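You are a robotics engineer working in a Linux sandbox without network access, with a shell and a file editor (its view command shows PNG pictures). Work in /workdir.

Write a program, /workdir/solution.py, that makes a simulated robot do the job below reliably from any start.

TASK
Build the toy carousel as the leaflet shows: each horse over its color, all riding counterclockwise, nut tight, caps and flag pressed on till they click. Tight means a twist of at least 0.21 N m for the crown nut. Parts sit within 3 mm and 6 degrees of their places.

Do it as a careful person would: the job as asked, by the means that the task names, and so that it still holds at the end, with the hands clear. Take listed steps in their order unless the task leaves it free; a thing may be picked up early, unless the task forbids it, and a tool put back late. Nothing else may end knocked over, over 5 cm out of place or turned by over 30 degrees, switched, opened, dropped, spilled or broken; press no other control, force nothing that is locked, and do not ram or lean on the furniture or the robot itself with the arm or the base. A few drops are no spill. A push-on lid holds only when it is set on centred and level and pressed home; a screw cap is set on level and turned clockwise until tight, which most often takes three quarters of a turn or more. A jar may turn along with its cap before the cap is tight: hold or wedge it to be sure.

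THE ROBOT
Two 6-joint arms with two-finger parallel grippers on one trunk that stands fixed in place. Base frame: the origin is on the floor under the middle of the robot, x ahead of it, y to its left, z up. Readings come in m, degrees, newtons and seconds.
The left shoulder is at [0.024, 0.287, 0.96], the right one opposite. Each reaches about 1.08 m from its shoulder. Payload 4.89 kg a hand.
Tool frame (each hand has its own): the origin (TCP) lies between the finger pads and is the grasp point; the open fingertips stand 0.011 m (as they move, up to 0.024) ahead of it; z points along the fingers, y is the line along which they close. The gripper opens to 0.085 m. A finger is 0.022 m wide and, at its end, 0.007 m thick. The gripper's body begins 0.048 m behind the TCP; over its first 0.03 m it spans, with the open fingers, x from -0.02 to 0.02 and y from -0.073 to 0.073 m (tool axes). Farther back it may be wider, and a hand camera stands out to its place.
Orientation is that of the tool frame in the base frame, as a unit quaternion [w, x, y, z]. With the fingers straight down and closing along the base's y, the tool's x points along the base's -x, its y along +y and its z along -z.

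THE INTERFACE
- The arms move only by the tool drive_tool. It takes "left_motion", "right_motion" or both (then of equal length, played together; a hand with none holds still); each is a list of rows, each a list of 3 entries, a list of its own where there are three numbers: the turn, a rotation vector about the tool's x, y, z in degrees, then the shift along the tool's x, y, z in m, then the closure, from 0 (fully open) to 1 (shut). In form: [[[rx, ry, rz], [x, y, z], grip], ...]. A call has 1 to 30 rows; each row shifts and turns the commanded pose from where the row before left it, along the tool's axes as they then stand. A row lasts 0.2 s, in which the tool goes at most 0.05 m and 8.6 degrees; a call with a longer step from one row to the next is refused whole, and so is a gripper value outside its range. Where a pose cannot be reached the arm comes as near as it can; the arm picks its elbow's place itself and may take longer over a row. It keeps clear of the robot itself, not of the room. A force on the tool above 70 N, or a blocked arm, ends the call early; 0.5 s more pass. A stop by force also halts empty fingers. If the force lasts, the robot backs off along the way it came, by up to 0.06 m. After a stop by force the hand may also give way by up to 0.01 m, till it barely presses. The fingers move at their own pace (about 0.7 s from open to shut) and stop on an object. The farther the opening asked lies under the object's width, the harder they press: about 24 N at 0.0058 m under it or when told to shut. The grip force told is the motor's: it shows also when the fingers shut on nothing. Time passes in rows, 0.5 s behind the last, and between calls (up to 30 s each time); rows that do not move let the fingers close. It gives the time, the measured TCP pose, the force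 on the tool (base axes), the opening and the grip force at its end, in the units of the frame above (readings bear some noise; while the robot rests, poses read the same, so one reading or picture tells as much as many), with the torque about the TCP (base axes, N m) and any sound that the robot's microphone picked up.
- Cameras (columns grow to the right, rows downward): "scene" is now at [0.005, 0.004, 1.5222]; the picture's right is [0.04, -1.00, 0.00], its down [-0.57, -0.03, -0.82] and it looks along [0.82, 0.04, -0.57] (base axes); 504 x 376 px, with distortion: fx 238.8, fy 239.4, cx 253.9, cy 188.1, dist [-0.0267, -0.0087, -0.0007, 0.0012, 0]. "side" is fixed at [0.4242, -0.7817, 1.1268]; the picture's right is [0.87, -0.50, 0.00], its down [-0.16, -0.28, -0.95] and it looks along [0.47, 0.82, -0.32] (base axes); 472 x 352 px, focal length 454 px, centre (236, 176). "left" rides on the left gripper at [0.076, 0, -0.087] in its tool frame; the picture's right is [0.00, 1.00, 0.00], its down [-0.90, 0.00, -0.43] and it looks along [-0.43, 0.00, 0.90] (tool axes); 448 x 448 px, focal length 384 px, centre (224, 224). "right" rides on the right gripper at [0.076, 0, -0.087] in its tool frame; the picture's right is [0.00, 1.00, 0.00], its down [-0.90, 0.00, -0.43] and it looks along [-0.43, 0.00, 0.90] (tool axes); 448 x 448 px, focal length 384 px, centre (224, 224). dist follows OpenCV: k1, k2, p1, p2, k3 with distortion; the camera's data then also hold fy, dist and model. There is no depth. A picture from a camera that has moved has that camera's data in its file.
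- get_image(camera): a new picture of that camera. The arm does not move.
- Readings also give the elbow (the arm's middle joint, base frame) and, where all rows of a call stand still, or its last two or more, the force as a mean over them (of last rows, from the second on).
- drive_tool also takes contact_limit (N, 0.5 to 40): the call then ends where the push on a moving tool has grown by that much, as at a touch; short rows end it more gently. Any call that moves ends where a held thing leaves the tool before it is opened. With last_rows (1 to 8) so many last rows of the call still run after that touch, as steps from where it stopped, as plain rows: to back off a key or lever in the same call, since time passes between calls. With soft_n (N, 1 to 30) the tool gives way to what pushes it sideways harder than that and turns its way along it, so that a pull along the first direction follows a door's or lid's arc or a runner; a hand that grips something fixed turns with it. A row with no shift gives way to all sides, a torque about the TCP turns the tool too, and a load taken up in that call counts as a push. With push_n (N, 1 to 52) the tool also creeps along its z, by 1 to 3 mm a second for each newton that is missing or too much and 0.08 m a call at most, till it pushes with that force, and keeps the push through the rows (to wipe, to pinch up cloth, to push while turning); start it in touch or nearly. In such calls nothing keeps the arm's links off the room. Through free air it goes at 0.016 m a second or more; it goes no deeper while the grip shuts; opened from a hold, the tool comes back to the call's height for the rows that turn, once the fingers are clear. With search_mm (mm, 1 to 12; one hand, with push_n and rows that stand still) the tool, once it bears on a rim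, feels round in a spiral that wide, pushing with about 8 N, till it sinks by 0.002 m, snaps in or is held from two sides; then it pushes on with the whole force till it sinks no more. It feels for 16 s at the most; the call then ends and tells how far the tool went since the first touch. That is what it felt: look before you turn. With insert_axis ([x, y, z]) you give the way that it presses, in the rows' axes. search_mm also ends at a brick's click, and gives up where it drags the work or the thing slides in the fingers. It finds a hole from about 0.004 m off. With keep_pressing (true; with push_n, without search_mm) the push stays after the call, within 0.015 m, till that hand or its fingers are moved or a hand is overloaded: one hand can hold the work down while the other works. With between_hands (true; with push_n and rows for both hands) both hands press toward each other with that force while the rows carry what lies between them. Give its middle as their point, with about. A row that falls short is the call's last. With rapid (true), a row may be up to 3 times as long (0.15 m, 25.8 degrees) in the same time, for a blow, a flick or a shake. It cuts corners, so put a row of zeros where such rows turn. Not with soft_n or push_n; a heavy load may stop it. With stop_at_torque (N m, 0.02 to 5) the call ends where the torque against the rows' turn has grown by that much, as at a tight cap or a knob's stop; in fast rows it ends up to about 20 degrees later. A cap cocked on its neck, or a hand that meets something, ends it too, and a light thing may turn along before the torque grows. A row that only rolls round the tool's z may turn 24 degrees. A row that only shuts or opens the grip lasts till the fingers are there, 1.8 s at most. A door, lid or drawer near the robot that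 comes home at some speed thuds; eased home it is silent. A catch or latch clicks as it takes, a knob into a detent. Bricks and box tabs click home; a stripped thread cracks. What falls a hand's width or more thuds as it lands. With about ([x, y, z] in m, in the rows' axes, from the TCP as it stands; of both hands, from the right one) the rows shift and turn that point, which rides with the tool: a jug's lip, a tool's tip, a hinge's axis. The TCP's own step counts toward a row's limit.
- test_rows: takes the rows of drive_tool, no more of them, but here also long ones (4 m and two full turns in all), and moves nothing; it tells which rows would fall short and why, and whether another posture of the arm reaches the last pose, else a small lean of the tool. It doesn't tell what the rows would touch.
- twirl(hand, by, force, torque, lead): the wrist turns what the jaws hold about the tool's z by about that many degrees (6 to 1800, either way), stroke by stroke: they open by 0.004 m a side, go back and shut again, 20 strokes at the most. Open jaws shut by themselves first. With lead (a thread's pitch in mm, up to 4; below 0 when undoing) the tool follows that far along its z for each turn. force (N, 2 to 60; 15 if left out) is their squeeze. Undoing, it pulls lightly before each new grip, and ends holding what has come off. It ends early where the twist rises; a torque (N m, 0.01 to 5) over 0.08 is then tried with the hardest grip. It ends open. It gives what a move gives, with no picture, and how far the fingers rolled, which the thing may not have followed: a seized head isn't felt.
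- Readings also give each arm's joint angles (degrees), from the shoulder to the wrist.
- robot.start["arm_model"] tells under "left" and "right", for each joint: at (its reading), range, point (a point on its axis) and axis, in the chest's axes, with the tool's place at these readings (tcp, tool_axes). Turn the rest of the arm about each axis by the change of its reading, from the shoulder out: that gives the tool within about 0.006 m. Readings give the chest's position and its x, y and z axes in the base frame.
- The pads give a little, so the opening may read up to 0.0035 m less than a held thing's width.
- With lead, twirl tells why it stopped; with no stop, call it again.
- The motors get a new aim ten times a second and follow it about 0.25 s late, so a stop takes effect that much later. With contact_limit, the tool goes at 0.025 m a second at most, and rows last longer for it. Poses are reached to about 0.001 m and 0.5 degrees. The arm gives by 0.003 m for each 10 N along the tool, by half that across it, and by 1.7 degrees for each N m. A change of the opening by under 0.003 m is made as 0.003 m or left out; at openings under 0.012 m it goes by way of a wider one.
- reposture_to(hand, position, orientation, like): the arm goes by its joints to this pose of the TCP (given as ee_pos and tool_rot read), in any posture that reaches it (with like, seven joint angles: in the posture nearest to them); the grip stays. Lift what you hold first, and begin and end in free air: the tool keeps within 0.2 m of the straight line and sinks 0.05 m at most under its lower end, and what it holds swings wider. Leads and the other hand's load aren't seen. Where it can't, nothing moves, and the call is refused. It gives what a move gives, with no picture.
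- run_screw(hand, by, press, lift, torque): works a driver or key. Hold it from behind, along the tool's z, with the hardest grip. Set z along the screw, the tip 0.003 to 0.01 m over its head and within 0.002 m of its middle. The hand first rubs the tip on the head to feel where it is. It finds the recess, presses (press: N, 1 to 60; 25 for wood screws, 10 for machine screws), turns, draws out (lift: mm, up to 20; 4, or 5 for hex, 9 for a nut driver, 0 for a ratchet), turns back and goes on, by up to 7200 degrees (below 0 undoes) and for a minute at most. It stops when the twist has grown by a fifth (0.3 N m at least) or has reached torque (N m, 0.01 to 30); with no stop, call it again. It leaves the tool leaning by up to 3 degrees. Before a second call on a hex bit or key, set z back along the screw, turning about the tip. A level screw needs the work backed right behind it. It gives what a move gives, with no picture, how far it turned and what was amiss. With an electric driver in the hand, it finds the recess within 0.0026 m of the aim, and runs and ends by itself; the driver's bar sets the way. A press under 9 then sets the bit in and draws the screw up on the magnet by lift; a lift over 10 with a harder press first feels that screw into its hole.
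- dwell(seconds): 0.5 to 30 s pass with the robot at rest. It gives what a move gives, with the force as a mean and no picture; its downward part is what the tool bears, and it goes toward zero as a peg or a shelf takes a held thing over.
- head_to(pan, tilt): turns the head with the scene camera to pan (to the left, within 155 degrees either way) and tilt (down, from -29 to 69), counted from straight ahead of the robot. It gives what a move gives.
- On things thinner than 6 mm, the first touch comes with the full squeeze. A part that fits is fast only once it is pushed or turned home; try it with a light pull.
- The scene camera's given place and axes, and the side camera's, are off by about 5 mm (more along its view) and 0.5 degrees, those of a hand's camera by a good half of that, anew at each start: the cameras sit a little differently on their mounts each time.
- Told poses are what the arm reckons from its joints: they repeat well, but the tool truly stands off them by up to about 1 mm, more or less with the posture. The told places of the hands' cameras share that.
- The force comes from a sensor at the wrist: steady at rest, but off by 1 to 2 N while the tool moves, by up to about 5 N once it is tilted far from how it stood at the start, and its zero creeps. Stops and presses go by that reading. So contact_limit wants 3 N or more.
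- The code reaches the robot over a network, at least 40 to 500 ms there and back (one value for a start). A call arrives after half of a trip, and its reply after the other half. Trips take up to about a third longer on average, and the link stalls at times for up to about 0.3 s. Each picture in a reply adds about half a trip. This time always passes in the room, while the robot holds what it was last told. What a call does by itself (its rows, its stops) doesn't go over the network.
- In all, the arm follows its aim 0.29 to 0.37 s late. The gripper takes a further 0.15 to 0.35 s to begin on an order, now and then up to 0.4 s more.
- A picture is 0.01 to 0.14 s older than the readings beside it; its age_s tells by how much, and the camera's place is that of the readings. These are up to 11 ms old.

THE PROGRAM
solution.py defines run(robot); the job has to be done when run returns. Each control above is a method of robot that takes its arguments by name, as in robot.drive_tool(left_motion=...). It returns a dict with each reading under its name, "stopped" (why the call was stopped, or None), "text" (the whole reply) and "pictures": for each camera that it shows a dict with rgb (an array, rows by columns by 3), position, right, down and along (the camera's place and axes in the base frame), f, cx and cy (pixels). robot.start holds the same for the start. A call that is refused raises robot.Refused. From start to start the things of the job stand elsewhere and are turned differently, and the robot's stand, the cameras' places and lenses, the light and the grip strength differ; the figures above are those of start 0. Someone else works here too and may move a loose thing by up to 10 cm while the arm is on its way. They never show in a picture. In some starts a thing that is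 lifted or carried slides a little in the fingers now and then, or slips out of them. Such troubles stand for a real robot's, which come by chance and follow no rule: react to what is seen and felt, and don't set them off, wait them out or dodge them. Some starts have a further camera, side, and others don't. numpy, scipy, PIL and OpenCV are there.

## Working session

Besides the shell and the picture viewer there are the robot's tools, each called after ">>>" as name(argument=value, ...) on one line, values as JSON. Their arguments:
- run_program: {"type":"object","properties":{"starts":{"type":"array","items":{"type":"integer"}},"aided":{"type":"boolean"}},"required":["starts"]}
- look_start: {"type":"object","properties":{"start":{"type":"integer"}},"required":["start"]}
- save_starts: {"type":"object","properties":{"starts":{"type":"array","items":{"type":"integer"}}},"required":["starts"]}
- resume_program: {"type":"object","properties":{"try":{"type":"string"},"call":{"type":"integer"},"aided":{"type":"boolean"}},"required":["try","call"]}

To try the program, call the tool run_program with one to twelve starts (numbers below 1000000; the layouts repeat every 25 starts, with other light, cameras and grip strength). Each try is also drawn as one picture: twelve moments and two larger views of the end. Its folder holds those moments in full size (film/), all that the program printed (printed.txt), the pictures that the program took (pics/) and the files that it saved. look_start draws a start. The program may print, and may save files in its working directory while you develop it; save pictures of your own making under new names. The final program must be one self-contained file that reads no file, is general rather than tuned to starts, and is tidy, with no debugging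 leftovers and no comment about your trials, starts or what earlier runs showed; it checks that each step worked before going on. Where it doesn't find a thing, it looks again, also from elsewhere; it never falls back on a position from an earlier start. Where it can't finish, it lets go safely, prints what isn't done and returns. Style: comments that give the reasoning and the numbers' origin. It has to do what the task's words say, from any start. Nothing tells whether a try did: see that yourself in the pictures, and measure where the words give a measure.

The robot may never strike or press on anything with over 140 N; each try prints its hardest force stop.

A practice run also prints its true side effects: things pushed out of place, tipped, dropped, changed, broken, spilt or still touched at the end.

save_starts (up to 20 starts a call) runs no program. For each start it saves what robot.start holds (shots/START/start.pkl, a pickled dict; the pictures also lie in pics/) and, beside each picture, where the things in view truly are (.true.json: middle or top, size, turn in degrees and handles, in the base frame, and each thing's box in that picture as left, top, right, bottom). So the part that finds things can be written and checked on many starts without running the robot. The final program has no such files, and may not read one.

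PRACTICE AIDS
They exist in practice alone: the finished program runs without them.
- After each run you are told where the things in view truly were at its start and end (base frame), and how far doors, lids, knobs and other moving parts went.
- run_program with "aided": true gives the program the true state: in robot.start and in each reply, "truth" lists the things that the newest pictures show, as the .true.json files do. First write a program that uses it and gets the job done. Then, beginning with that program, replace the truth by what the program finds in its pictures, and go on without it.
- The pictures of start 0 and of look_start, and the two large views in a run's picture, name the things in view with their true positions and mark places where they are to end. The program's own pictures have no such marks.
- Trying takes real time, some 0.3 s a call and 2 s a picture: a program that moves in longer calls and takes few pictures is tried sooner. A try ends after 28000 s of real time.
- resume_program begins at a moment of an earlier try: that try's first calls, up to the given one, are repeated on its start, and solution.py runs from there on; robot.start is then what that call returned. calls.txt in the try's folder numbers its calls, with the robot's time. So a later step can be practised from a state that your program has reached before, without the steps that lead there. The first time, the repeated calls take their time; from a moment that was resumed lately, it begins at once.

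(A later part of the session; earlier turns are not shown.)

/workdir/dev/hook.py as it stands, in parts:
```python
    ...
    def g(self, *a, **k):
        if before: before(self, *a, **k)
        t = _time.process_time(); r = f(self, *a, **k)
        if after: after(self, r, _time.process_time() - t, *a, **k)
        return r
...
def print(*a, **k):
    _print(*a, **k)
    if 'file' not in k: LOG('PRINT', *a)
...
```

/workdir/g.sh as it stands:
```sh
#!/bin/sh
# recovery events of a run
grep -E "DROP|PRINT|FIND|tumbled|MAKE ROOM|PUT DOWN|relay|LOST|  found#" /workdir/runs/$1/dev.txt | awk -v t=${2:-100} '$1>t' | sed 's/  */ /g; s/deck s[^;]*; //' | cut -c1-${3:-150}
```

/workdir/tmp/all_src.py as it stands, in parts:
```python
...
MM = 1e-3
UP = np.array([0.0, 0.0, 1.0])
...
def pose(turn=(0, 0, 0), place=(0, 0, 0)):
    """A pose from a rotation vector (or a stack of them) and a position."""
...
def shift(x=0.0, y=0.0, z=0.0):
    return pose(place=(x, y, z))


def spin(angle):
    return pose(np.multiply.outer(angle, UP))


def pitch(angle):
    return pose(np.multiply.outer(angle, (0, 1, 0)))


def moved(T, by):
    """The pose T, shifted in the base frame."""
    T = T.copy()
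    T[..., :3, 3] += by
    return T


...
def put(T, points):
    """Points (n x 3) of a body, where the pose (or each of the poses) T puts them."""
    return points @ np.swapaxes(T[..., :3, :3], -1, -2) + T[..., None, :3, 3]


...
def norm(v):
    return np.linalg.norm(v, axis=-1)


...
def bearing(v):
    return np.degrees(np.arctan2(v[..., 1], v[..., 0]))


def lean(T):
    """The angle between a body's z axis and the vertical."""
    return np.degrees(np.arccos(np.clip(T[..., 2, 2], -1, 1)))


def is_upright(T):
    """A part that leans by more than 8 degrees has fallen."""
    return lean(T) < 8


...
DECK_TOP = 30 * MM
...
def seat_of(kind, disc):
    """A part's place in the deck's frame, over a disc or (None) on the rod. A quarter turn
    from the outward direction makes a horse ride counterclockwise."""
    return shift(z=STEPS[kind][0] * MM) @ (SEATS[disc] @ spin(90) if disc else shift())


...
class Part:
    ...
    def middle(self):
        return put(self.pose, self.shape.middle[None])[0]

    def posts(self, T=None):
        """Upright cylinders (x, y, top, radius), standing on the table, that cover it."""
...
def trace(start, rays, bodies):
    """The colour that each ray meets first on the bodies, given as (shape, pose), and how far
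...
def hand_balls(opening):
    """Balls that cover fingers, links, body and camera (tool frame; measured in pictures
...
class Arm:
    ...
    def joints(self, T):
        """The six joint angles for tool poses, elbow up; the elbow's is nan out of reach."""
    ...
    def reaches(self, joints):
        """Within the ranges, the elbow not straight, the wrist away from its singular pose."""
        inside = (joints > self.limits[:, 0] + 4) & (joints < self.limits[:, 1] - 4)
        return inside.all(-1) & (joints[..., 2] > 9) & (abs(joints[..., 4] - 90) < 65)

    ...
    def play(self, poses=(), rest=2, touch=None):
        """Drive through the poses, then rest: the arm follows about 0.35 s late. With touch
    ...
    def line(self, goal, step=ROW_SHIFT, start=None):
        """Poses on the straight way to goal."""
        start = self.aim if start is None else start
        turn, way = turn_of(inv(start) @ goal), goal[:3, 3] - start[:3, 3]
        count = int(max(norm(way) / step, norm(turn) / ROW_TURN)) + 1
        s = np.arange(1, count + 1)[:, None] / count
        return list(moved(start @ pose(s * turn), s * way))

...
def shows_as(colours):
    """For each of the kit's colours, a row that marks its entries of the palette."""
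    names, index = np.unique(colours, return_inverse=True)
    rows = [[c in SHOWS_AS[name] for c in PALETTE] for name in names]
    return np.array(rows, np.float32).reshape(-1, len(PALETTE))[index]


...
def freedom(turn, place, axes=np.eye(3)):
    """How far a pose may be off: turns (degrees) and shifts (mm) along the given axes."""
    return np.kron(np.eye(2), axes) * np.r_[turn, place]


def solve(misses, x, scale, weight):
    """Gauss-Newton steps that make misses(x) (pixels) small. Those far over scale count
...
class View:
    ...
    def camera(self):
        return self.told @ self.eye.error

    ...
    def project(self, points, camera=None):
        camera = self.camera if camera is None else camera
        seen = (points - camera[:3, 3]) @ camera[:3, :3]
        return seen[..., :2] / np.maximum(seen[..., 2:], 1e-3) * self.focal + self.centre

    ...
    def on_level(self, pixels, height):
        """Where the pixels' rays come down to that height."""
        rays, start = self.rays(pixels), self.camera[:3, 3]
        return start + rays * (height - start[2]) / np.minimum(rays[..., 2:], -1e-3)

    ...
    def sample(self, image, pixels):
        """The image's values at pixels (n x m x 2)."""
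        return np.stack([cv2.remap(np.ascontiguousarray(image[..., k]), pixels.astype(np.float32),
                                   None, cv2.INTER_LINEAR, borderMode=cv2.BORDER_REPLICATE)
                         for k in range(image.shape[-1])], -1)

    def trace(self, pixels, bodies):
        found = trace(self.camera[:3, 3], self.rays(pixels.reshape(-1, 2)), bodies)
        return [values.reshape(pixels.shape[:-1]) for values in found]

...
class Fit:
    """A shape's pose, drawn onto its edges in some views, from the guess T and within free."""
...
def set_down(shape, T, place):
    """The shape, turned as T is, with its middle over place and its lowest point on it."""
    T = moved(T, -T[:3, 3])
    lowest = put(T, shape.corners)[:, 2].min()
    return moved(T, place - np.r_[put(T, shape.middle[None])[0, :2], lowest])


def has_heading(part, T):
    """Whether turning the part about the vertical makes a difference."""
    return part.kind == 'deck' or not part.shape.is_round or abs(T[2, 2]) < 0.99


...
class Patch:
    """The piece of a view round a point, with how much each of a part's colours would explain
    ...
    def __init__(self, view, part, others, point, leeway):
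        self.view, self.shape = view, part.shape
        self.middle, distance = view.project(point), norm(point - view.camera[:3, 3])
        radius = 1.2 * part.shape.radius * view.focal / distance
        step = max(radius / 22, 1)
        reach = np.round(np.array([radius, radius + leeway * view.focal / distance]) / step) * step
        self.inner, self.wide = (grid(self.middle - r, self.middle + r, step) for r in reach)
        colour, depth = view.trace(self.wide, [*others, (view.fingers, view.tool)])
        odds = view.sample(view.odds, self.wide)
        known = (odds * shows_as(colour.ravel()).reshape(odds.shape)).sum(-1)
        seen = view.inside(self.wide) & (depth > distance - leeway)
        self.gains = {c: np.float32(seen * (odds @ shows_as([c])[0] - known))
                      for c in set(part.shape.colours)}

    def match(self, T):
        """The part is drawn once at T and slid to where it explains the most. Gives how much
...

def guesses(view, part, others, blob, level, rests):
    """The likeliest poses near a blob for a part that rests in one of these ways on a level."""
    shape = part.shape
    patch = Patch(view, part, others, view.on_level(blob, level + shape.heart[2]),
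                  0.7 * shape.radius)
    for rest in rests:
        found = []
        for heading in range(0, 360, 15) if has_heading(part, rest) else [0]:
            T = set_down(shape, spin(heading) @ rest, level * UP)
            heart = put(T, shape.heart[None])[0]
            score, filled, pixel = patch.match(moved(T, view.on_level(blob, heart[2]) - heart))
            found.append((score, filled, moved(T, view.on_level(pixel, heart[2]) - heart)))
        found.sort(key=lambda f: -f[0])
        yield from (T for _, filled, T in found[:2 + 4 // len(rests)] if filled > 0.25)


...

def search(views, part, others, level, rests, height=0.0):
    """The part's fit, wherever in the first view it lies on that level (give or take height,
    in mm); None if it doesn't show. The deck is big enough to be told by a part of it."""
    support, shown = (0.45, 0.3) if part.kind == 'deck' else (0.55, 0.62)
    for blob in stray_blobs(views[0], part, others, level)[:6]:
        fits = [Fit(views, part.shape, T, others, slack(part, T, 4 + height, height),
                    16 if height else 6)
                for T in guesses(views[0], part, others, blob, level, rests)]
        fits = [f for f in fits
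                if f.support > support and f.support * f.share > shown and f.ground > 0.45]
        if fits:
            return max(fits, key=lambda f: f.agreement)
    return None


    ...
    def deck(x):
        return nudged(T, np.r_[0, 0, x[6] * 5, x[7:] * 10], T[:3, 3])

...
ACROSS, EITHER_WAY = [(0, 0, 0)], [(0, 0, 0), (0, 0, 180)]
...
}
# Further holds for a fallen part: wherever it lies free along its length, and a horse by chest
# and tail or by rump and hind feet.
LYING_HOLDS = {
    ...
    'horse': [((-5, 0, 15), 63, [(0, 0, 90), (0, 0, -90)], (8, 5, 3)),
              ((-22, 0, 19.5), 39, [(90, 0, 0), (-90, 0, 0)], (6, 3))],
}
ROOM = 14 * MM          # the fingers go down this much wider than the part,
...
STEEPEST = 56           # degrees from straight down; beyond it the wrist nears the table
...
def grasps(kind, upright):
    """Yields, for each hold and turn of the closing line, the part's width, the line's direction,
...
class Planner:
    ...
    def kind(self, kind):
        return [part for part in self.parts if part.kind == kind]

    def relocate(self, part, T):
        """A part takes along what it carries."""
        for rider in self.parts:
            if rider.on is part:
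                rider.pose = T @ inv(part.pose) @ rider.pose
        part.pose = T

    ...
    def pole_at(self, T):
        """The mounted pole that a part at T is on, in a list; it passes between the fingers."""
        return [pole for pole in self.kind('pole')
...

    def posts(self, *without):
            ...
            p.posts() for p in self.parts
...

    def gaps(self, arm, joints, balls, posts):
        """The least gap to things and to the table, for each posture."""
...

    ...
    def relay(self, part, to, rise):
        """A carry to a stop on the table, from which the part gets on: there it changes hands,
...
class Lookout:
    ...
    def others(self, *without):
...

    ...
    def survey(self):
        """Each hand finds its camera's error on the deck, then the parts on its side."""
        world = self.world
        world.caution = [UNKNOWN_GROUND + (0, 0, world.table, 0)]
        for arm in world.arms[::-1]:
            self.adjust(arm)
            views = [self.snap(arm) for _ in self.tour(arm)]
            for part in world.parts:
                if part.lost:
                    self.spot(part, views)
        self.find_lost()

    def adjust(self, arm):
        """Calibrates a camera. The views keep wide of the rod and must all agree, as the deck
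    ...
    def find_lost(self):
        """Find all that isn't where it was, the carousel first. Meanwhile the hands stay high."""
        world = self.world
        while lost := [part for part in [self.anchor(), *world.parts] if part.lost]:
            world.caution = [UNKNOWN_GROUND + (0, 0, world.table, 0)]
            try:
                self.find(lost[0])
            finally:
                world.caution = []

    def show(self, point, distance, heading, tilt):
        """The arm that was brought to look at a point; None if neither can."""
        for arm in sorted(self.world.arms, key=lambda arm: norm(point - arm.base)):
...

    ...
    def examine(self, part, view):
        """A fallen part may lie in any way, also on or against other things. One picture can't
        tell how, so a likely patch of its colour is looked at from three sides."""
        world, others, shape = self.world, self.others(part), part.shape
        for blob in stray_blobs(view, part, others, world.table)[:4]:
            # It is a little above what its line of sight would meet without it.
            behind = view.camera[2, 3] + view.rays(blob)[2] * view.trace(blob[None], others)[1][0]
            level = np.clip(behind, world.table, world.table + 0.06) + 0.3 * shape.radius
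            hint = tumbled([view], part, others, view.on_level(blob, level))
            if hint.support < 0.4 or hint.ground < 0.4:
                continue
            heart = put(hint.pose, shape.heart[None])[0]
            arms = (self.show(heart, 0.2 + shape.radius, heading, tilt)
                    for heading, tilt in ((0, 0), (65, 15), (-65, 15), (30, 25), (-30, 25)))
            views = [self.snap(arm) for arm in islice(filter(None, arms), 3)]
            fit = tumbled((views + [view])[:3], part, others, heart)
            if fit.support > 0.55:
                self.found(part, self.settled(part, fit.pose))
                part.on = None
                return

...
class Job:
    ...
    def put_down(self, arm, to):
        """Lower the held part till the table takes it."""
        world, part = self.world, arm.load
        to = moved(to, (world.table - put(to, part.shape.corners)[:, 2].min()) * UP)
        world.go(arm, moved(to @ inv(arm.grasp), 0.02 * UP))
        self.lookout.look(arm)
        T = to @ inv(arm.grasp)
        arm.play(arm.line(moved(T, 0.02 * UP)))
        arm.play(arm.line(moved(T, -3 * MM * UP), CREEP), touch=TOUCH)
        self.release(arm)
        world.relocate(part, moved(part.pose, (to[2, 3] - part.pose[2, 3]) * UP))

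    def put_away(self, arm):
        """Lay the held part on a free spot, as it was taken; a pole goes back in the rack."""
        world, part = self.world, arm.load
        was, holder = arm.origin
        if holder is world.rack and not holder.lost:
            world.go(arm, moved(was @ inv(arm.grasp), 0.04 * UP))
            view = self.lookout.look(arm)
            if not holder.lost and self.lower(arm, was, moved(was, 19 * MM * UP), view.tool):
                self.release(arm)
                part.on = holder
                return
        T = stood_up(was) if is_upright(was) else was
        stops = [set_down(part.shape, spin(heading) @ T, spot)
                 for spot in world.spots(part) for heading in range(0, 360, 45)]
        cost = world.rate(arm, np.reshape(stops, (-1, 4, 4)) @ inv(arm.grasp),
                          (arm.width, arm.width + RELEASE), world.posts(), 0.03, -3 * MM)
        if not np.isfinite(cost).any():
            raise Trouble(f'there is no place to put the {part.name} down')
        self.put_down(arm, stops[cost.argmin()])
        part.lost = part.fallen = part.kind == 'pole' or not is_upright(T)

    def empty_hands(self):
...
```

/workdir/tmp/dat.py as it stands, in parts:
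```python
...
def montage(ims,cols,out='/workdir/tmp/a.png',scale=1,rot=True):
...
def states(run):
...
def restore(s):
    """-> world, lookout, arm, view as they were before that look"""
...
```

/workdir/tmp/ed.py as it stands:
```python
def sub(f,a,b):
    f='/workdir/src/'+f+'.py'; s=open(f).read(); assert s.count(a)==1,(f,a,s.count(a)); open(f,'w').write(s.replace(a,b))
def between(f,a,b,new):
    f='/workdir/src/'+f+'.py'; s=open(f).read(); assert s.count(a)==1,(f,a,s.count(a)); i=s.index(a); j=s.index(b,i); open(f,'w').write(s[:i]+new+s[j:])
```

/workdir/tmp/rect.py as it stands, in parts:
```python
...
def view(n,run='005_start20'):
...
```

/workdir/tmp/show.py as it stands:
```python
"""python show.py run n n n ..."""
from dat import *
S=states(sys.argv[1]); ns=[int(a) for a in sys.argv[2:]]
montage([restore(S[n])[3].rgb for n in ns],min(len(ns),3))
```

View /workdir/tmp/a.png

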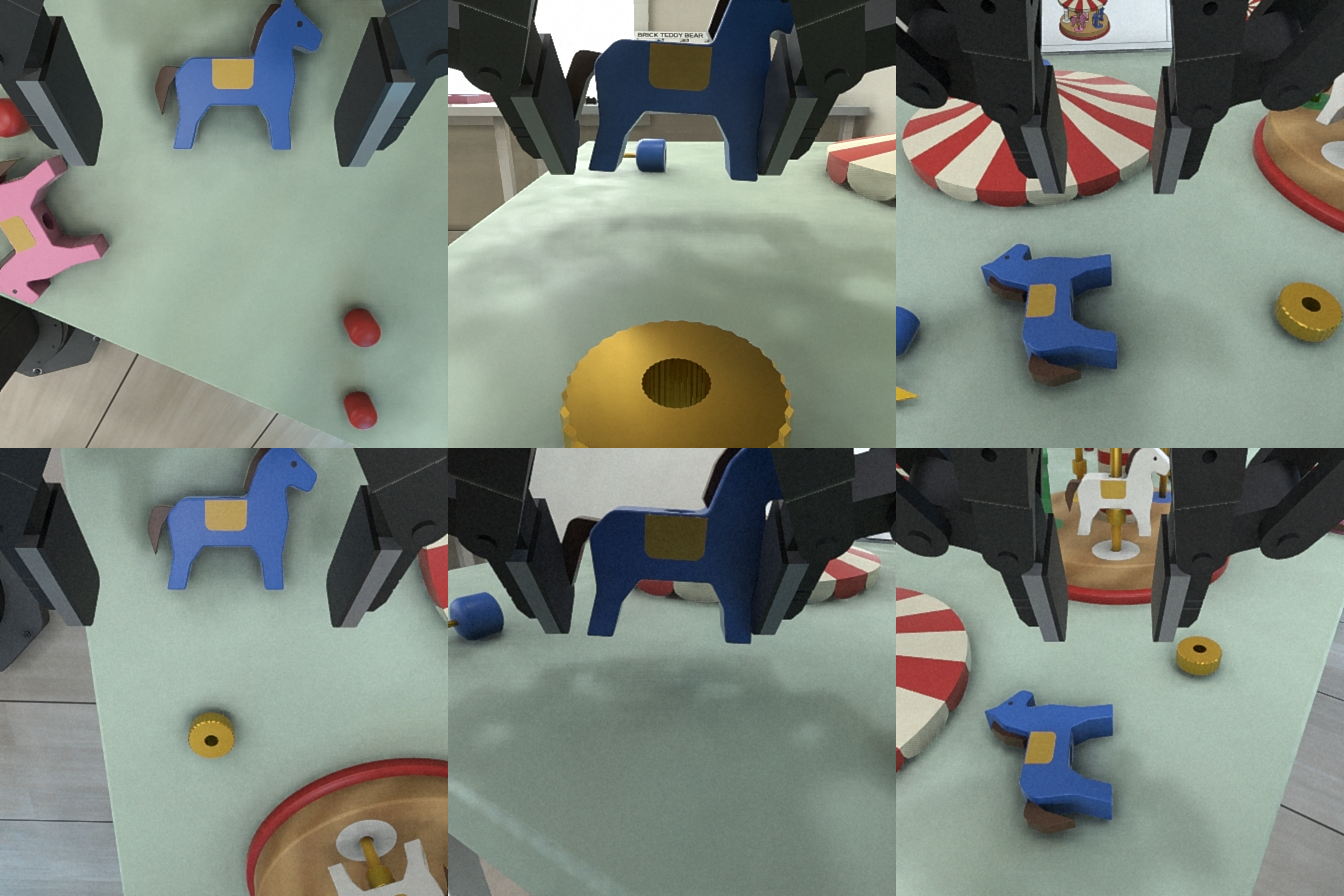

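```bash
cd /workdir; ./g.sh 017_start41 125 | head -24; echo; ./g.sh 017_start42 160 | head -32; cd tmp; OMP_NUM_THREADS=1 python show.py 017_start37 86 87 88
```

```text
 141.1 DROP column row 12 of 14 [813.1 135.8 932.8]
 141.1 PRINT Trouble: dropped on purpose
 145.0 FIND column
 148.6 tumbled#30 1 s0.82 a0.48 g0.46 h0.98 [983.7 112.3 749.5] l87 1s
 156.4 tumbled#32 3 s0.77 a0.49 g0.51 h1.00 [975.3 112.1 759. ] l90 6s
 156.4 found#32 column [1013.9 209.7 759.1] lean 90 E[0.6 0.9 1.1] t90
 156.4 MAKE ROOM column ('canopy', array([1080. , -280. , 740.8])) 9s
 156.4 PLAN canopy None right cost 9.6 relay tilt 53/53 9.5s
 194.2 PUT DOWN canopy [1080. -280. 740.8]
 198.3 DROP canopy row 12 of 22 [983.5 106.7 829.1]
 198.3 PRINT Trouble: dropped on purpose
 202.2 FIND canopy
 212.1 look#34 l c88 3.5s column s0.10 h1.00 n190 d[0. 0. 1.3] l90.1 E[0.6 0.9 1.1] t90 LOST
 212.1 tumbled#34 1 s0.06 a0.04 g1.00 h1.00 [934.6 158.4 807.1] l138 1s
 212.1 tumbled#34 1 s0.11 a0.06 g0.05 h1.00 [1165.4 82.3 742. ] l89 1s
 220.1 tumbled#35 1 s0.79 a0.55 g1.00 h1.00 [950. 164.7 816.7] l140 1s
 229.1 tumbled#37 3 s0.76 a0.43 g0.52 h1.00 [942.6 161.9 769.1] l2 4s
 229.1 found#37 canopy [942.6 161.9 769.1] lean 2 E[1.3 0.3 0.8] t2
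 229.1 FIND column
 236.1 tumbled#38 1 s0.15 a0.07 g0.03 h1.00 [1321.6 200.9 747.3] l48 1s
 236.1 tumbled#38 1 s0.30 a0.15 g0.26 h0.57 [1059. 342.5 743.2] l65 1s
 242.3 tumbled#39 1 s0.12 a0.07 g0.05 h0.84 [1089.6 178.4 770.2] l104 1s
 242.3 tumbled#39 1 s0.25 a0.13 g0.17 h1.00 [1103.4 80.5 741.7] l72 1s
 249.0 tumbled#40 1 s0.20 a0.11 g0.18 h0.78 [1111.1 397.1 745.4] l61 1s

 164.8 tumbled#31 3 s0.98 a0.68 g0.90 h1.00 [934.4 13.3 758.4] l90 6s
 164.8 found#31 column [910.7 115.6 758.5] lean 90 E[0.5 0.4 0.4] t90
 164.8 PLAN column None left cost 11.8 relay tilt 22/23 19.6s
 202.2 PUT DOWN column [901.8 328.9 759.4]
 217.9 PLAN column None left cost 11.2 relay tilt 52/38 0.6s
 232.9 PUT DOWN column [940. 50. 740.3]
 331.0 DROP pole@pink row 3 of 12 [ 947. -403.5 789.5]
 331.0 PRINT Trouble: dropped on purpose
 335.2 FIND pole@pink
 342.0 tumbled#40 1 s0.96 a0.75 g1.00 h1.00 [ 955.1 -385.8 822.4] l167 1s
 355.7 tumbled#43 3 s0.98 a0.69 g0.86 h1.00 [ 948.7 -403.4 744.5] l0 4s
 355.7 found#43 pole@pink [ 948.7 -403.4 744.5] lean 0 E[-0.3 0.6 -0.3] t0
 436.9 DROP pole@blue row 8 of 18 [ 923. -146.3 851.8]
 436.9 PRINT Trouble: dropped on purpose
 441.2 FIND pole@blue
 445.3 tumbled#51 1 s0.90 a0.65 g0.89 h0.98 [ 908.1 -167.4 775. ] l112 1s
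 458.4 tumbled#54 3 s0.93 a0.61 g0.83 h1.00 [ 933.8 -161.3 747.1] l91 4s
 458.4 found#54 pole@blue [ 933.8 -161.3 747.1] lean 91 E[-0. 1.7 -1.3] t91
 529.0 PLAN pole yellow right cost 19.5 relay tilt 1/0 11.5s
 555.4 PUT DOWN pole [ 947. -126.2 746.5]
 627.8 DROP pink horse row 7 of 33 [ 725.3 -225. 851.4]
 627.8 PRINT Trouble: dropped on purpose
 632.4 FIND pink horse
 638.2 look#67 r c257 0.4s cap s0.00 h1.00 n20 d[0. 0. 0.] l0.0 E[-29.9 124.2 -0.4] t0 LOST
 661.4 tumbled#71 1 s0.24 a0.19 g0.42 h1.00 [574.4 92.8 770.3] l153 6s
 661.4 tumbled#71 1 s0.28 a0.21 g0.46 h1.00 [574.4 85.3 769.5] l159 7s
 661.4 tumbled#71 1 s0.17 a0.09 g0.04 h1.00 [1038.8 302.5 759. ] l87 7s
 685.4 tumbled#72 1 s0.52 a0.31 g0.55 h0.09 [556.2 244.6 736.5] l23 7s
 705.3 tumbled#75 3 s0.03 a0.02 g0.06 h1.00 [559.4 282.6 739.8] l64 24s
 705.3 tumbled#75 1 s0.42 a0.29 g0.43 h0.18 [573.9 230.5 745.8] l9 8s
 747.7 tumbled#78 3 s0.03 a0.02 g0.24 h1.00 [546.6 299.6 762.6] l94 24s
 747.7 tumbled#78 1 s0.18 a0.10 g0.04 h0.99 [1056.8 276.1 739.6] l59 7s
```

View /workdir/tmp/a.png

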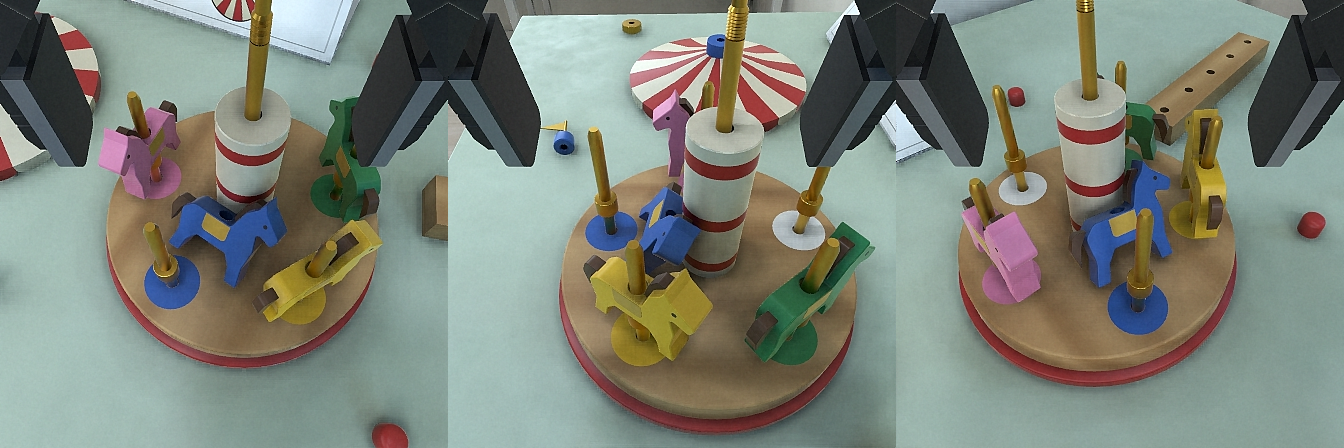

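```bash
cd /workdir; ./g.sh 017_start39 160 | head -40; grep -n "does not go on" runs/017_start39/dev.txt | head -2
```

```text
 236.7 DROP pole@white row 5 of 8 [908.1 -62. 791.1]
 236.7 PRINT Trouble: dropped on purpose
 241.3 FIND pole@white
 247.2 tumbled#32 1 s0.86 a0.54 g0.91 h1.00 [933.3 -25.4 784.4] l127 1s
 255.0 tumbled#34 3 s0.99 a0.60 g0.93 h1.00 [960.9 -95. 747.7] l91 4s
 255.0 found#34 pole@white [960.9 -95. 747.7] lean 91 E[ 0.7 1.5 -0.2] t90
 356.7 PLAN pole yellow right cost 22.3 relay tilt 29/30 8.8s
 380.2 PUT DOWN pole [651.1 356.5 746.7]
 848.7 DROP cap@green row 7 of 13 [ 814.1 -178.7 806.7]
 848.7 PRINT Trouble: dropped on purpose
 853.0 FIND cap@green
 859.4 tumbled#77 1 s1.00 a0.74 g0.88 h1.00 [ 735.6 -196. 735.6] l81 1s
 872.5 tumbled#80 3 s0.82 a0.54 g0.92 h1.00 [ 731.6 -206.2 741.6] l25 3s
 872.5 found#80 cap@green [ 731.6 -206.2 741.6] lean 25 E[ 98.3 134.9 1.1] t0
 891.1 DROP cap@green row 6 of 13 [ 738.6 -224.5 789.1]
 891.1 PRINT Trouble: dropped on purpose
 895.5 FIND cap@green
 902.1 tumbled#82 1 s1.00 a0.81 g0.94 h1.00 [ 778.9 -207.2 742. ] l84 1s
 915.3 tumbled#85 3 s1.00 a0.64 g0.92 h1.00 [ 765.2 -214.1 745.3] l47 2s
 915.3 found#85 cap@green [ 765.2 -214.1 745.3] lean 47 E[0.5 0.8 0.9] t133
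 915.3 PLAN cap green right cost 10.0 relay tilt 25/23 7.5s
 938.6 PUT DOWN cap [660. 0. 739.9]
1147.6 PRINT Trouble: the cap does not go on
1147.6 PUT DOWN cap [660. 70. 740.7]
1346.4 PRINT Trouble: the cap does not go on
1346.4 PUT DOWN cap [660. 70. 740.7]
1545.4 PRINT Trouble: the cap does not go on
1545.4 PUT DOWN cap [660. 70. 740.7]
1759.1 PRINT Trouble: the cap does not go on
1759.1 PUT DOWN cap [660. 70. 740.7]
1963.8 PRINT Trouble: the cap does not go on
1963.8 PUT DOWN cap [660. 70. 740.7]
2171.9 PRINT Trouble: the cap does not go on
2171.9 PRINT Giving up: the cap does not go on
2171.9 PUT DOWN cap [660. 70. 740.7]
2187.4 PRINT Not done: cap (2 of 5).
2187.4 PRINT Not done: canopy (1 of 1).
2187.4 PRINT Not done: nut (1 of 1).
2187.4 PRINT Not done: flag (1 of 1).
221:1147.6 PRINT Trouble: the cap does not go on
261:1346.4 PRINT Trouble: the cap does not go on
```

```bash
cd /workdir/tmp; cat > v4.py <<'E'
from dat import *
S=states('017_start39'); ims=[]
for ns,P in (((77,78,79,80,81),(.7316,-.2062,.749)),((82,83,84,85,86),(.769,-.212,.749)),((87,88,89,90,91),(.66,0,.749))):
    for n in ns:
        v=restore(S[n])[3]; c=v.project(np.array(P)); k=4; A=np.array([[k,0,120-k*c[0]],[0,k,120-k*c[1]]]); ims.append(cv2.warpAffine(v.rgb,A,(240,240),flags=cv2.INTER_CUBIC))
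        print(n,[(t['centre'],t['tilt'],t['yaw']) for t in S[n]['truth'] if 'cap' in t['name'] and norm(np.array(t['centre'])-P)<0.03], norm(v.camera[:3,3]-P).round(3))
montage(ims,5)
E
OMP_NUM_THREADS=1 python v4.py
```

```text
77 [] 0.338
78 [] 0.258
79 [] 0.299
80 [] 0.303
81 [] 0.266
82 [([0.77, -0.212, 0.75], 133, 119.0)] 0.358
83 [([0.77, -0.212, 0.75], 133, 119.0)] 0.264
84 [([0.77, -0.212, 0.75], 133, 119.0)] 0.264
85 [([0.77, -0.212, 0.75], 133, 119.0)] 0.265
86 [([0.77, -0.212, 0.75], 133, 119.0)] 0.19
87 [([0.659, -0.001, 0.766], 179, 80.0)] 0.141
88 [([0.66, -0.001, 0.748], 180, 80.0)] 0.174
89 [] 0.223
90 [] 0.227
91 [] 0.227
```

View /workdir/tmp/a.png

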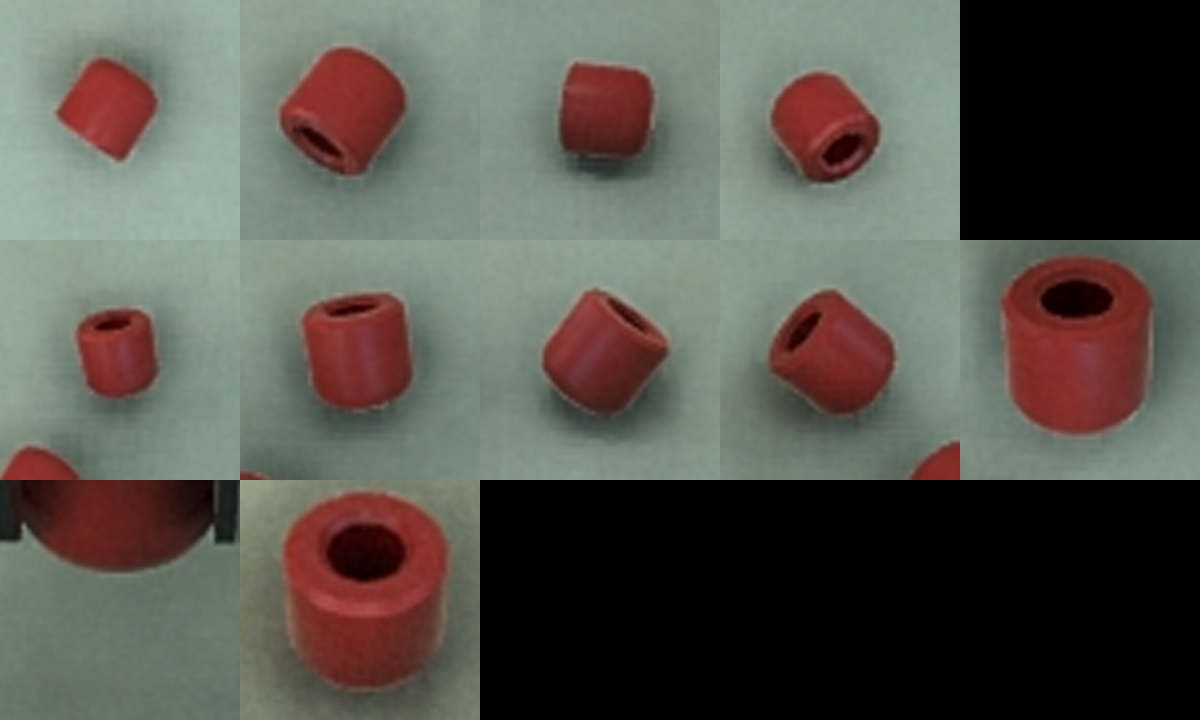

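```bash
cd /workdir/tmp; cat > e5.py <<'E'
from ed import *
sub('d_sight','''        self.gains = {c: np.float32(seen * (odds @ shows_as([c])[0] - known))
                      for c in set(part.shape.colours)}
''','''        # A bore keeps the part's hue, but is far darker than the rest of it.
        own, light = shows_as([part.colour])[0], np.log(view.sample(view.rgb, self.wide).max(-1) + 6)
        usual = np.average(light, weights=seen * (odds @ own) * (1 - known) ** 2 + 1e-9)
        bore = (odds @ own) * np.clip((usual - light - 0.35) / 0.3, 0, 1)
        odds = odds + bore[..., None] * (shows_as(['dark'])[0] - own)
        self.gains = {c: np.float32(seen * (odds @ shows_as([c])[0] - known))
                      for c in set(part.shape.colours)}
''')
between('d_sight','def guesses(','def search(','''def turned(part, rest):
    """A way to lie, at all headings."""
    return spin(np.arange(0, 360 if has_heading(part, rest) else 1, 15)) @ rest


def attitudes(part):
    """All ways for a part to be turned, so close that a fit finds the true one from the next."""
    step = 15 if part.shape.is_round else 30
    return np.concatenate([turned(part, pitch(tilt) @ spin(roll)) for tilt in range(0, 181, step)
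                           for roll in range(0, 360 if tilt % 180 else 1, step)
                           if roll == 0 or not part.shape.is_round])


def distinct(part, scored, count):
    """The best few of some (score, pose) pairs that are turned 12 degrees or more apart."""
    poses, axes = [], slice(0 if has_heading(part, shift()) else 2, 3)
    for _, T in sorted(scored, key=lambda pair: -pair[0]):
        if len(poses) < count and all((T * U)[:3, axes].sum(0).min() < 0.978 for U in poses):
            poses.append(T)
    return poses


def guesses(view, part, others, blob, level, ways, count):
    """The likeliest poses near a blob for a part that lies on a level in one of these ways."""
    shape, scored = part.shape, []
    patch = Patch(view, part, others, view.on_level(blob, level + shape.heart[2]),
                  0.7 * shape.radius)
    for T in ways:
        T = set_down(shape, T, level * UP)
        heart = put(T, shape.heart[None])[0]
        score, filled, pixel = patch.match(moved(T, view.on_level(blob, heart[2]) - heart))
        if filled > 0.25:
            scored.append((score, moved(T, view.on_level(pixel, heart[2]) - heart)))
    return distinct(part, scored, count)


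def tumbled(views, part, others, point):
    """The best fit near a point for a part that may be propped up in any way. Each attitude
    is matched in each view, and placed where the lines of sight to its matches cross."""
    def matches(T):
        return zip(*(patch.match(T) for patch in patches))

    shape, scored = part.shape, []
    patches = [Patch(view, part, others, point, 0.7 * shape.radius + 0.02) for view in views]
    eyes = np.array([view.camera[:3, 3] - point for view in views])[..., None]
    for T in attitudes(part):
        T = moved(T, point - put(T, shape.heart[None])[0])
        scores, _, pixels = matches(T)
        rays = np.array([view.rays(pixel) for view, pixel in zip(views, pixels)])
        across = np.eye(3) - rays[:, :, None] * rays[:, None]
        by = np.linalg.solve(across.sum(0) + 1e-3 * np.eye(3), (across @ eyes).sum(0))
        miss = np.linalg.norm(across @ (eyes - by)) / (0.25 * shape.radius)
        scored.append((sum(scores) / (1 + miss ** 2), moved(T, by[:, 0])))
    fits = [Fit(views, shape, T, others, freedom((10, 10, 10), (4, 4, 4)), 16)
            for T in distinct(part, scored, 12)]
    # A cap's outline is much the same however it lies, so the colours inside it count most.
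    return max(fits, key=lambda fit: fit.agreement * sum(next(matches(fit.pose))) ** 3)


''')
sub('d_sight','''                for T in guesses(views[0], part, others, blob, level, rests)]''','''                for rest in rests for T in guesses(views[0], part, others, blob, level,
                                                   turned(part, rest), 2 + 4 // len(rests))]''')
between('f_look',"            level = np.clip(behind, world.table","            arms = (self.show(heart",'''            level = np.clip(behind, world.table, world.table + DECK_TOP)
            hints = [Fit([view], shape, T, others, freedom((10, 10, 10), (4, 4, 12)), 16)
                     for T in guesses(view, part, others, blob, level, attitudes(part), 6)]
            hints = [fit for fit in hints if min(fit.support, fit.ground, fit.share + 0.1) > 0.4]
            if not hints:
                continue
            heart = put(max(hints, key=lambda fit: fit.agreement).pose, shape.heart[None])[0]
''')
sub('f_look',"""        self.find_lost()

    def adjust""","""        world.caution = []
        self.find_lost()

    def adjust""")
sub('g_job',"""        world.relocate(part, moved(part.pose, (to[2, 3] - part.pose[2, 3]) * UP))
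""","""        world.relocate(part, moved(part.pose, (to[2, 3] - part.pose[2, 3]) * UP))
        # A part that was turned over may overhang the fingers, so they leave along their length.
        back = arm.aim @ shift(z=-0.04)
        if arm.reaches(arm.joints(back)):
            arm.play(arm.line(back, 0.015))
""")
sub('g_job',"        part.lost = part.fallen = part.kind == 'pole' or not is_upright(T)\n","        part.lost = part.fallen = part is not self.deck     # it may have been seen wrongly\n")
sub('e_plan',"""              ((-22, 0, 19.5), 39, [(90, 0, 0), (-90, 0, 0)], (6, 3))],
""","""              ((-22, 0, 19.5), 39, [(90, 0, 0), (-90, 0, 0)], (6, 3)),
              ((23, 0, 54), 16, EITHER_WAY, (6, 3))],
""")
sub('e_plan',"""# Further holds for a fallen part: wherever it lies free along its length, and a horse by chest
# and tail or by rump and hind feet.""","""# Further holds for a fallen part: wherever it lies free along its length, and a horse by chest
# and tail, by rump and hind feet, or by the head.""")
E
python e5.py; cat > v2.py <<'E'
from dat import *
for run,ns in (('017_start39',(77,78,79,80)),('017_start39',(82,83,84,85)),('017_start37',(85,86,87,88)),('017_start38',(54,55,56,57)),('017_start38',(40,41,42,43)),('017_start38',(25,27,28,29))):
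    S=states(run)
    w,lo,arm,v=restore(S[ns[0]]); part=[p for p in w.parts if p.lost][0]; others=lo.others(part); print(run,part.name)
    it=iter(ns[1:]); lo.show=lambda *a:arm; lo.snap=lambda a:restore(S[next(it)])[3]
    F=Fit
    import dat
    class LF(F):
        def __init__(s,views,*a,**k):
            super().__init__(views,*a,**k)
            if len(views)>1: L.append(s)
    L=[]; dat.Fit=LF
    t=time.time(); lo.examine(part,v); dat.Fit=F
    print(' ->',part.lost,part.middle(),lean(part.pose),'%.0fs'%(time.time()-t),[(t['centre'],t['tilt']) for t in S[ns[1]]['truth'] if norm(np.array(t['centre'])-part.middle())<0.01])
    if part.kind=='cap':
        views=[restore(S[n])[3] for n in ns[1:]]; P=[Patch(v,part,others,part.middle(),0.01) for v in views]
        for f in L: print('    l%.0f b%.0f s%.2f a%.2f e%.0f'%(lean(f.pose),bearing(f.pose[:2,2]),f.support,f.agreement,sum(p.match(f.pose)[0] for p in P)))
    w.bare[(w.cells[...,0]>0.58)&(w.cells[...,0]<1.0)&(abs(w.cells[...,1])<0.5)]=True
    t=time.time(); m=w.relay(part,w.deck.pose@seat_of(part.kind,part.disc),0.05); print('  relay',m and (m.cost,m.arm.name,lean(m.to),m.width),time.time()-t)
E
OMP_NUM_THREADS=1 python v2.py
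```

```text
017_start39 cap
 -> False [ 0.73 -0.2   0.75] 91.63535184856619 3s []
    l92 b-16 s0.97 a0.68 e1593
    l92 b-16 s0.96 a0.67 e1593
    l19 b-63 s0.88 a0.51 e1504
    l91 b-17 s0.96 a0.67 e1595
    l26 b63 s0.82 a0.54 e1503
    l86 b167 s0.96 a0.61 e1541
    l27 b57 s0.82 a0.53 e1503
    l91 b-16 s0.97 a0.68 e1594
    l92 b-16 s0.96 a0.67 e1590
    l28 b63 s0.82 a0.53 e1507
    l17 b-74 s0.85 a0.53 e1494
    l16 b-77 s0.85 a0.53 e1491
  relay (np.float64(15.403426126557262), 'right', np.float64(1.7075472925031877e-06), 0.0175) 1.0350260734558105
017_start39 cap
 -> False [ 0.77 -0.21  0.75] 132.00454725394178 3s [([0.77, -0.212, 0.75], 133)]
    l47 b28 s1.00 a0.64 e1866
    l48 b28 s1.00 a0.63 e1860
    l132 b-150 s0.98 a0.69 e1843
    l60 b151 s0.87 a0.51 e1795
    l47 b27 s1.00 a0.64 e1867
    l47 b28 s1.00 a0.63 e1865
    l89 b-179 s0.79 a0.45 e1791
    l99 b-153 s0.84 a0.53 e1775
    l59 b153 s0.85 a0.51 e1795
    l47 b26 s1.00 a0.63 e1867
    l80 b-159 s0.80 a0.44 e1808
    l132 b-150 s0.95 a0.67 e1845
  relay (np.float64(19.058177727971376), 'right', np.float64(90.00000000000003), 0.0175) 5.9920830726623535
017_start37 blue horse
 -> False [ 0.84 -0.09  0.8 ] 32.98920298345316 32s [([0.842, -0.093, 0.802], 33)]
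  relay None 0.28815484046936035
017_start38 yellow horse
 -> False [ 0.83 -0.26  0.76] 153.08059358213936 30s [([0.828, -0.257, 0.759], 153)]
  relay None 2.025660991668701
017_start38 pole
 -> False [ 0.87 -0.23  0.75] 90.92949015108051 4s [([0.865, -0.233, 0.747], 90)]
  relay (np.float64(17.91623033067402), 'right', np.float64(90.00000000000024), 0.0143) 6.638930797576904
017_start38 column
 -> False [0.63 0.   0.79] 8.537736462515939e-07 6s [([0.626, 0.004, 0.792], 0)]
  relay (np.float64(5.578018481168634), 'left', np.float64(0.0), 0.038) 0.6587009429931641
```

```bash
cd /workdir/tmp; cat > e6.py <<'E'
from ed import *
between('d_sight',"        # A bore keeps the part's hue","        self.gains = {",'''        # A bore has no sure hue, but is far darker than the rest of the part.
        light = np.log(view.sample(view.rgb, self.wide).max(-1) + 6)
        own = seen * (1 - known) ** 2 * (odds @ shows_as([part.colour])[0])
        bore = np.clip((np.average(light, weights=own + 1e-9) - light - 0.35) / 0.3, 0, 1)
        odds = odds + ((1 - known) * bore)[..., None] * (shows_as(['dark'])[0] - odds)
''')
E
python e6.py; cat > v5.py <<'E'
from dat import *
S=states('017_start39'); ims=[]
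for ns,P in (((83,84,85),(.769,-.212,.749)),):
    w,lo,arm,v=restore(S[ns[0]]); part=[p for p in w.parts if p.lost][0]; others=lo.others(part)
    views=[restore(S[n])[3] for n in ns]; f=tumbled(views,part,others,np.array(P))
    for v in views:
        p=Patch(v,part,others,put(f.pose,part.shape.heart[None])[0],0.004); print(p.match(f.pose))
        d,_=v.trace(p.wide,[(part.shape,f.pose)])
        ims+=[cv2.resize(i.swapaxes(0,1).astype(np.float32),(200,200),interpolation=cv2.INTER_NEAREST) for i in (v.sample(v.rgb,p.wide),128+127*p.gains['red'],128+127*p.gains['dark'],(d=='red')*200.+(d=='dark')*80)]
montage(ims,4)
E
OMP_NUM_THREADS=1 python v5.py
```

```text
(np.float32(626.8081), np.float64(0.9497092507102273), array([228.81, 228.7 ]))
(np.float32(585.04407), np.float64(0.9169969708194553), array([231.97, 232.26]))
(np.float32(631.3756), np.float64(0.9326079916566654), array([226.61, 231.68]))
```

View /workdir/tmp/a.png

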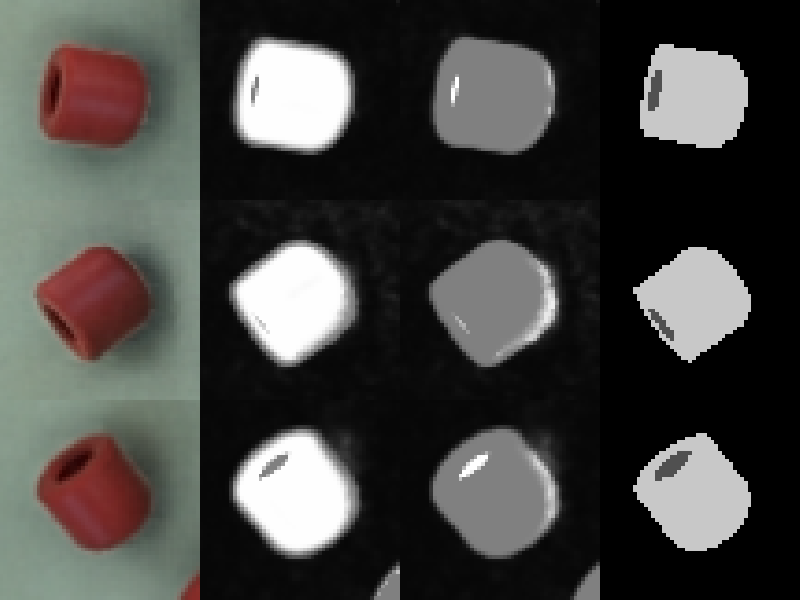

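```bash
cd /workdir/tmp; cat > e6.py <<'E'
from ed import *
between('d_sight',"        # A bore has no sure hue","\n    def match(",'''        self.gains = {c: np.float32(seen * (odds @ shows_as([c])[0] - known))
                      for c in {'dark', *part.shape.colours}}
        # A bore keeps the part's hue, but is a good deal darker than the rest of it.
        light = np.log(view.sample(view.rgb, self.wide).max(-1) + 6)
        own = np.maximum(self.gains[part.colour], 0)
        shade = np.clip(np.average(light, weights=own ** 2 + 1e-9) - light, 0, 0.7)
        self.gains['dark'] += np.float32(6 * shade * (own + np.maximum(self.gains['dark'], 0)))
''')
E
python e6.py; sed -i "s/for run,ns in (.*/for run,ns in (('017_start39',(77,78,79,80)),('017_start39',(82,83,84,85)),('017_start39',(88,88,88,88))):/; s/part=\[p for p in w.parts if p.lost\]\[0\];/part=([p for p in w.parts if p.lost] or [p for p in w.kind('cap') if norm(p.pose[:2,3]-(.66,0))<.01])[0]; part.lost=True;/" v2.py;  OMP_NUM_THREADS=1 python v2.py
```

```text
017_start39 cap
 -> False [ 0.73 -0.2   0.75] 92.30548752733417 3s []
    l92 b-16 s0.96 a0.67 e1859
    l92 b-16 s0.96 a0.67 e1857
    l92 b-16 s0.95 a0.67 e1852
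    l91 b-17 s0.96 a0.67 e1855
    l92 b-16 s0.96 a0.68 e1849
    l92 b-16 s0.95 a0.68 e1856
    l91 b-16 s0.97 a0.68 e1857
    l92 b-15 s0.96 a0.67 e1849
    l92 b163 s0.99 a0.64 e1626
    l19 b-61 s0.88 a0.53 e1584
    l92 b-16 s0.95 a0.67 e1852
    l26 b63 s0.82 a0.54 e1587
  relay (np.float64(15.547239809991353), 'right', np.float64(0.0), 0.0175) 1.081474781036377
017_start39 cap
 -> False [ 0.77 -0.21  0.75] 132.68156154429263 4s [([0.77, -0.212, 0.75], 133)]
    l132 b-150 s0.98 a0.69 e2032
    l133 b-150 s0.97 a0.69 e2038
    l47 b28 s1.00 a0.64 e1903
    l133 b-151 s0.98 a0.69 e2039
    l48 b28 s1.00 a0.63 e1902
    l132 b-150 s0.97 a0.69 e2036
    l47 b27 s1.00 a0.64 e1906
    l70 b141 s0.83 a0.48 e1822
    l132 b-151 s0.96 a0.69 e2037
    l89 b-179 s0.80 a0.45 e1828
    l48 b27 s1.00 a0.63 e1894
    l69 b137 s0.81 a0.47 e1814
  relay (np.float64(17.596600466274737), 'right', np.float64(90.00000000000001), 0.0175) 5.813674211502075
017_start39 cap
 -> False [ 0.66 -0.    0.75] 176.10464109323314 4s [([0.66, -0.001, 0.748], 180)]
    l176 b-17 s1.00 a0.59 e3089
    l176 b-2 s1.00 a0.59 e3100
    l176 b-16 s1.00 a0.59 e3086
    l176 b-6 s1.00 a0.59 e3094
    l176 b-15 s1.00 a0.58 e3087
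    l177 b-11 s1.00 a0.59 e3095
    l176 b-17 s1.00 a0.59 e3089
    l176 b-17 s1.00 a0.59 e3097
    l176 b-14 s1.00 a0.58 e3092
    l176 b-6 s1.00 a0.59 e3096
    l176 b4 s1.00 a0.59 e3096
    l177 b-21 s1.00 a0.59 e3101
  relay (np.float64(22.192160644194235), 'right', np.float64(90.0), 0.0175) 7.075473785400391
```

```bash
cd /workdir/tmp; cat > v6.py <<'E'
from dat import *
def why(w,part):
    start=part.pose; around=np.vstack([w.posts(part,*w.pole_at(start))]); own=part.posts(start)
    for width,line,holds,costs in grasps(part.kind,is_upright(start)):
        T=(start@holds).reshape(-1,4,4); T=T[lean(T)>180-STEEPEST]
        if not len(T): print('w%.0f'%(width/MM),line,'none steep'); continue
        res=[]
        for arm in w.arms:
            J=arm.joints(T); ok=arm.reaches(J)
            if not ok.any(): res.append('unreach'); continue
            b=hand_balls(width+ROOM); g,f=w.gaps(arm,J[ok],b,around); g2,_=w.gaps(arm,J[ok],b,own); m=np.minimum(np.minimum(g,g2),f); i=m.argmax()
            res.append('best others %.1f own %.1f floor %.1f | others only %.1f'%(g[i]/MM,g2[i]/MM,f[i]/MM,np.minimum(g,f).max()/MM))
        print('w%.0f'%(width/MM),line,'slant %.2f'%abs(T[0,2,1]),res)
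if __name__=='__main__':
  for run,n in (('017_start37',89),('017_start38',58)):
    S=states(run); w,lo,arm,v=restore(S[n]); part=[p for p in w.kind('horse') if not is_upright(p.pose)][0]; print(part.name,part.pose); why(w,part)
E
OMP_NUM_THREADS=1 python v6.py; OMP_NUM_THREADS=1 python show.py 017_start38 55 56 57
```

```text
blue horse [[-0.23  0.82  0.53  0.83]
 [-0.97 -0.19 -0.12 -0.09]
 [ 0.   -0.54  0.84  0.77]
 [ 0.    0.    0.    1.  ]]
w16 [0. 1. 0.] slant 0.54 ['unreach', 'best others -11.0 own -8.5 floor 37.0 | others only -11.0']
w16 [-0. -1.  0.] slant 0.54 ['unreach', 'best others -11.0 own -8.5 floor 37.0 | others only -11.0']
w16 [0. 1. 0.] slant 0.54 ['unreach', 'best others -20.4 own 1.9 floor 43.0 | others only -20.4']
w16 [-0. -1.  0.] slant 0.54 ['unreach', 'best others -20.4 own 1.9 floor 43.0 | others only -20.4']
w16 [0. 1. 0.] slant 0.54 ['unreach', 'best others -7.4 own -9.0 floor 43.1 | others only -5.4']
w16 [-0. -1.  0.] slant 0.54 ['unreach', 'best others -7.4 own -9.0 floor 43.1 | others only -5.4']
w63 [-1.  0.  0.] slant 0.00 ['best others -4.6 own 3.8 floor 35.0 | others only -4.6', 'best others -4.6 own 3.8 floor 35.0 | others only -4.6']
w63 [1. 0. 0.] slant 0.00 ['best others -4.6 own 3.8 floor 36.4 | others only -4.6', 'best others -4.6 own 3.8 floor 36.4 | others only -4.6']
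w39 [0. 0. 1.] none steep
w39 [-0.  0. -1.] none steep
w16 [0. 1. 0.] slant 0.54 ['unreach', 'best others -1.2 own 1.8 floor 61.9 | others only -1.2']
w16 [-0. -1.  0.] slant 0.54 ['unreach', 'best others -1.2 own 1.8 floor 61.9 | others only -1.2']
yellow horse [[-0.2  -0.97 -0.1   0.83]
 [-0.87  0.22 -0.44 -0.24]
 [ 0.45 -0.   -0.89  0.79]
 [ 0.    0.    0.    1.  ]]
w16 [0. 1. 0.] slant 0.00 ['unreach', 'best others 12.3 own 7.2 floor 13.4 | others only 13.3']
w16 [-0. -1.  0.] slant 0.00 ['unreach', 'best others 12.3 own 7.2 floor 13.4 | others only 13.3']
w16 [0. 1. 0.] slant 0.00 ['unreach', 'best others 27.1 own 7.0 floor 3.9 | others only 3.9']
w16 [-0. -1.  0.] slant 0.00 ['unreach', 'best others 27.1 own 7.0 floor 3.9 | others only 3.9']
w16 [0. 1. 0.] slant 0.00 ['unreach', 'best others 8.6 own 7.0 floor 21.7 | others only 15.9']
w16 [-0. -1.  0.] slant 0.00 ['unreach', 'best others 8.6 own 7.0 floor 21.7 | others only 15.9']
w63 [-1.  0.  0.] slant 0.45 ['best others -7.6 own 1.4 floor 8.3 | others only -7.6', 'best others 2.9 own 2.2 floor 5.0 | others only 13.2']
w63 [1. 0. 0.] slant 0.45 ['best others -7.6 own 1.4 floor 8.3 | others only -7.6', 'best others 13.4 own 2.0 floor 9.3 | others only 13.2']
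w39 [0. 0. 1.] none steep
w39 [-0.  0. -1.] none steep
w16 [0. 1. 0.] slant 0.00 ['unreach', 'best others 6.2 own 7.0 floor 6.0 | others only 6.0']
w16 [-0. -1.  0.] slant 0.00 ['unreach', 'best others 6.2 own 7.0 floor 6.0 | others only 6.0']
```

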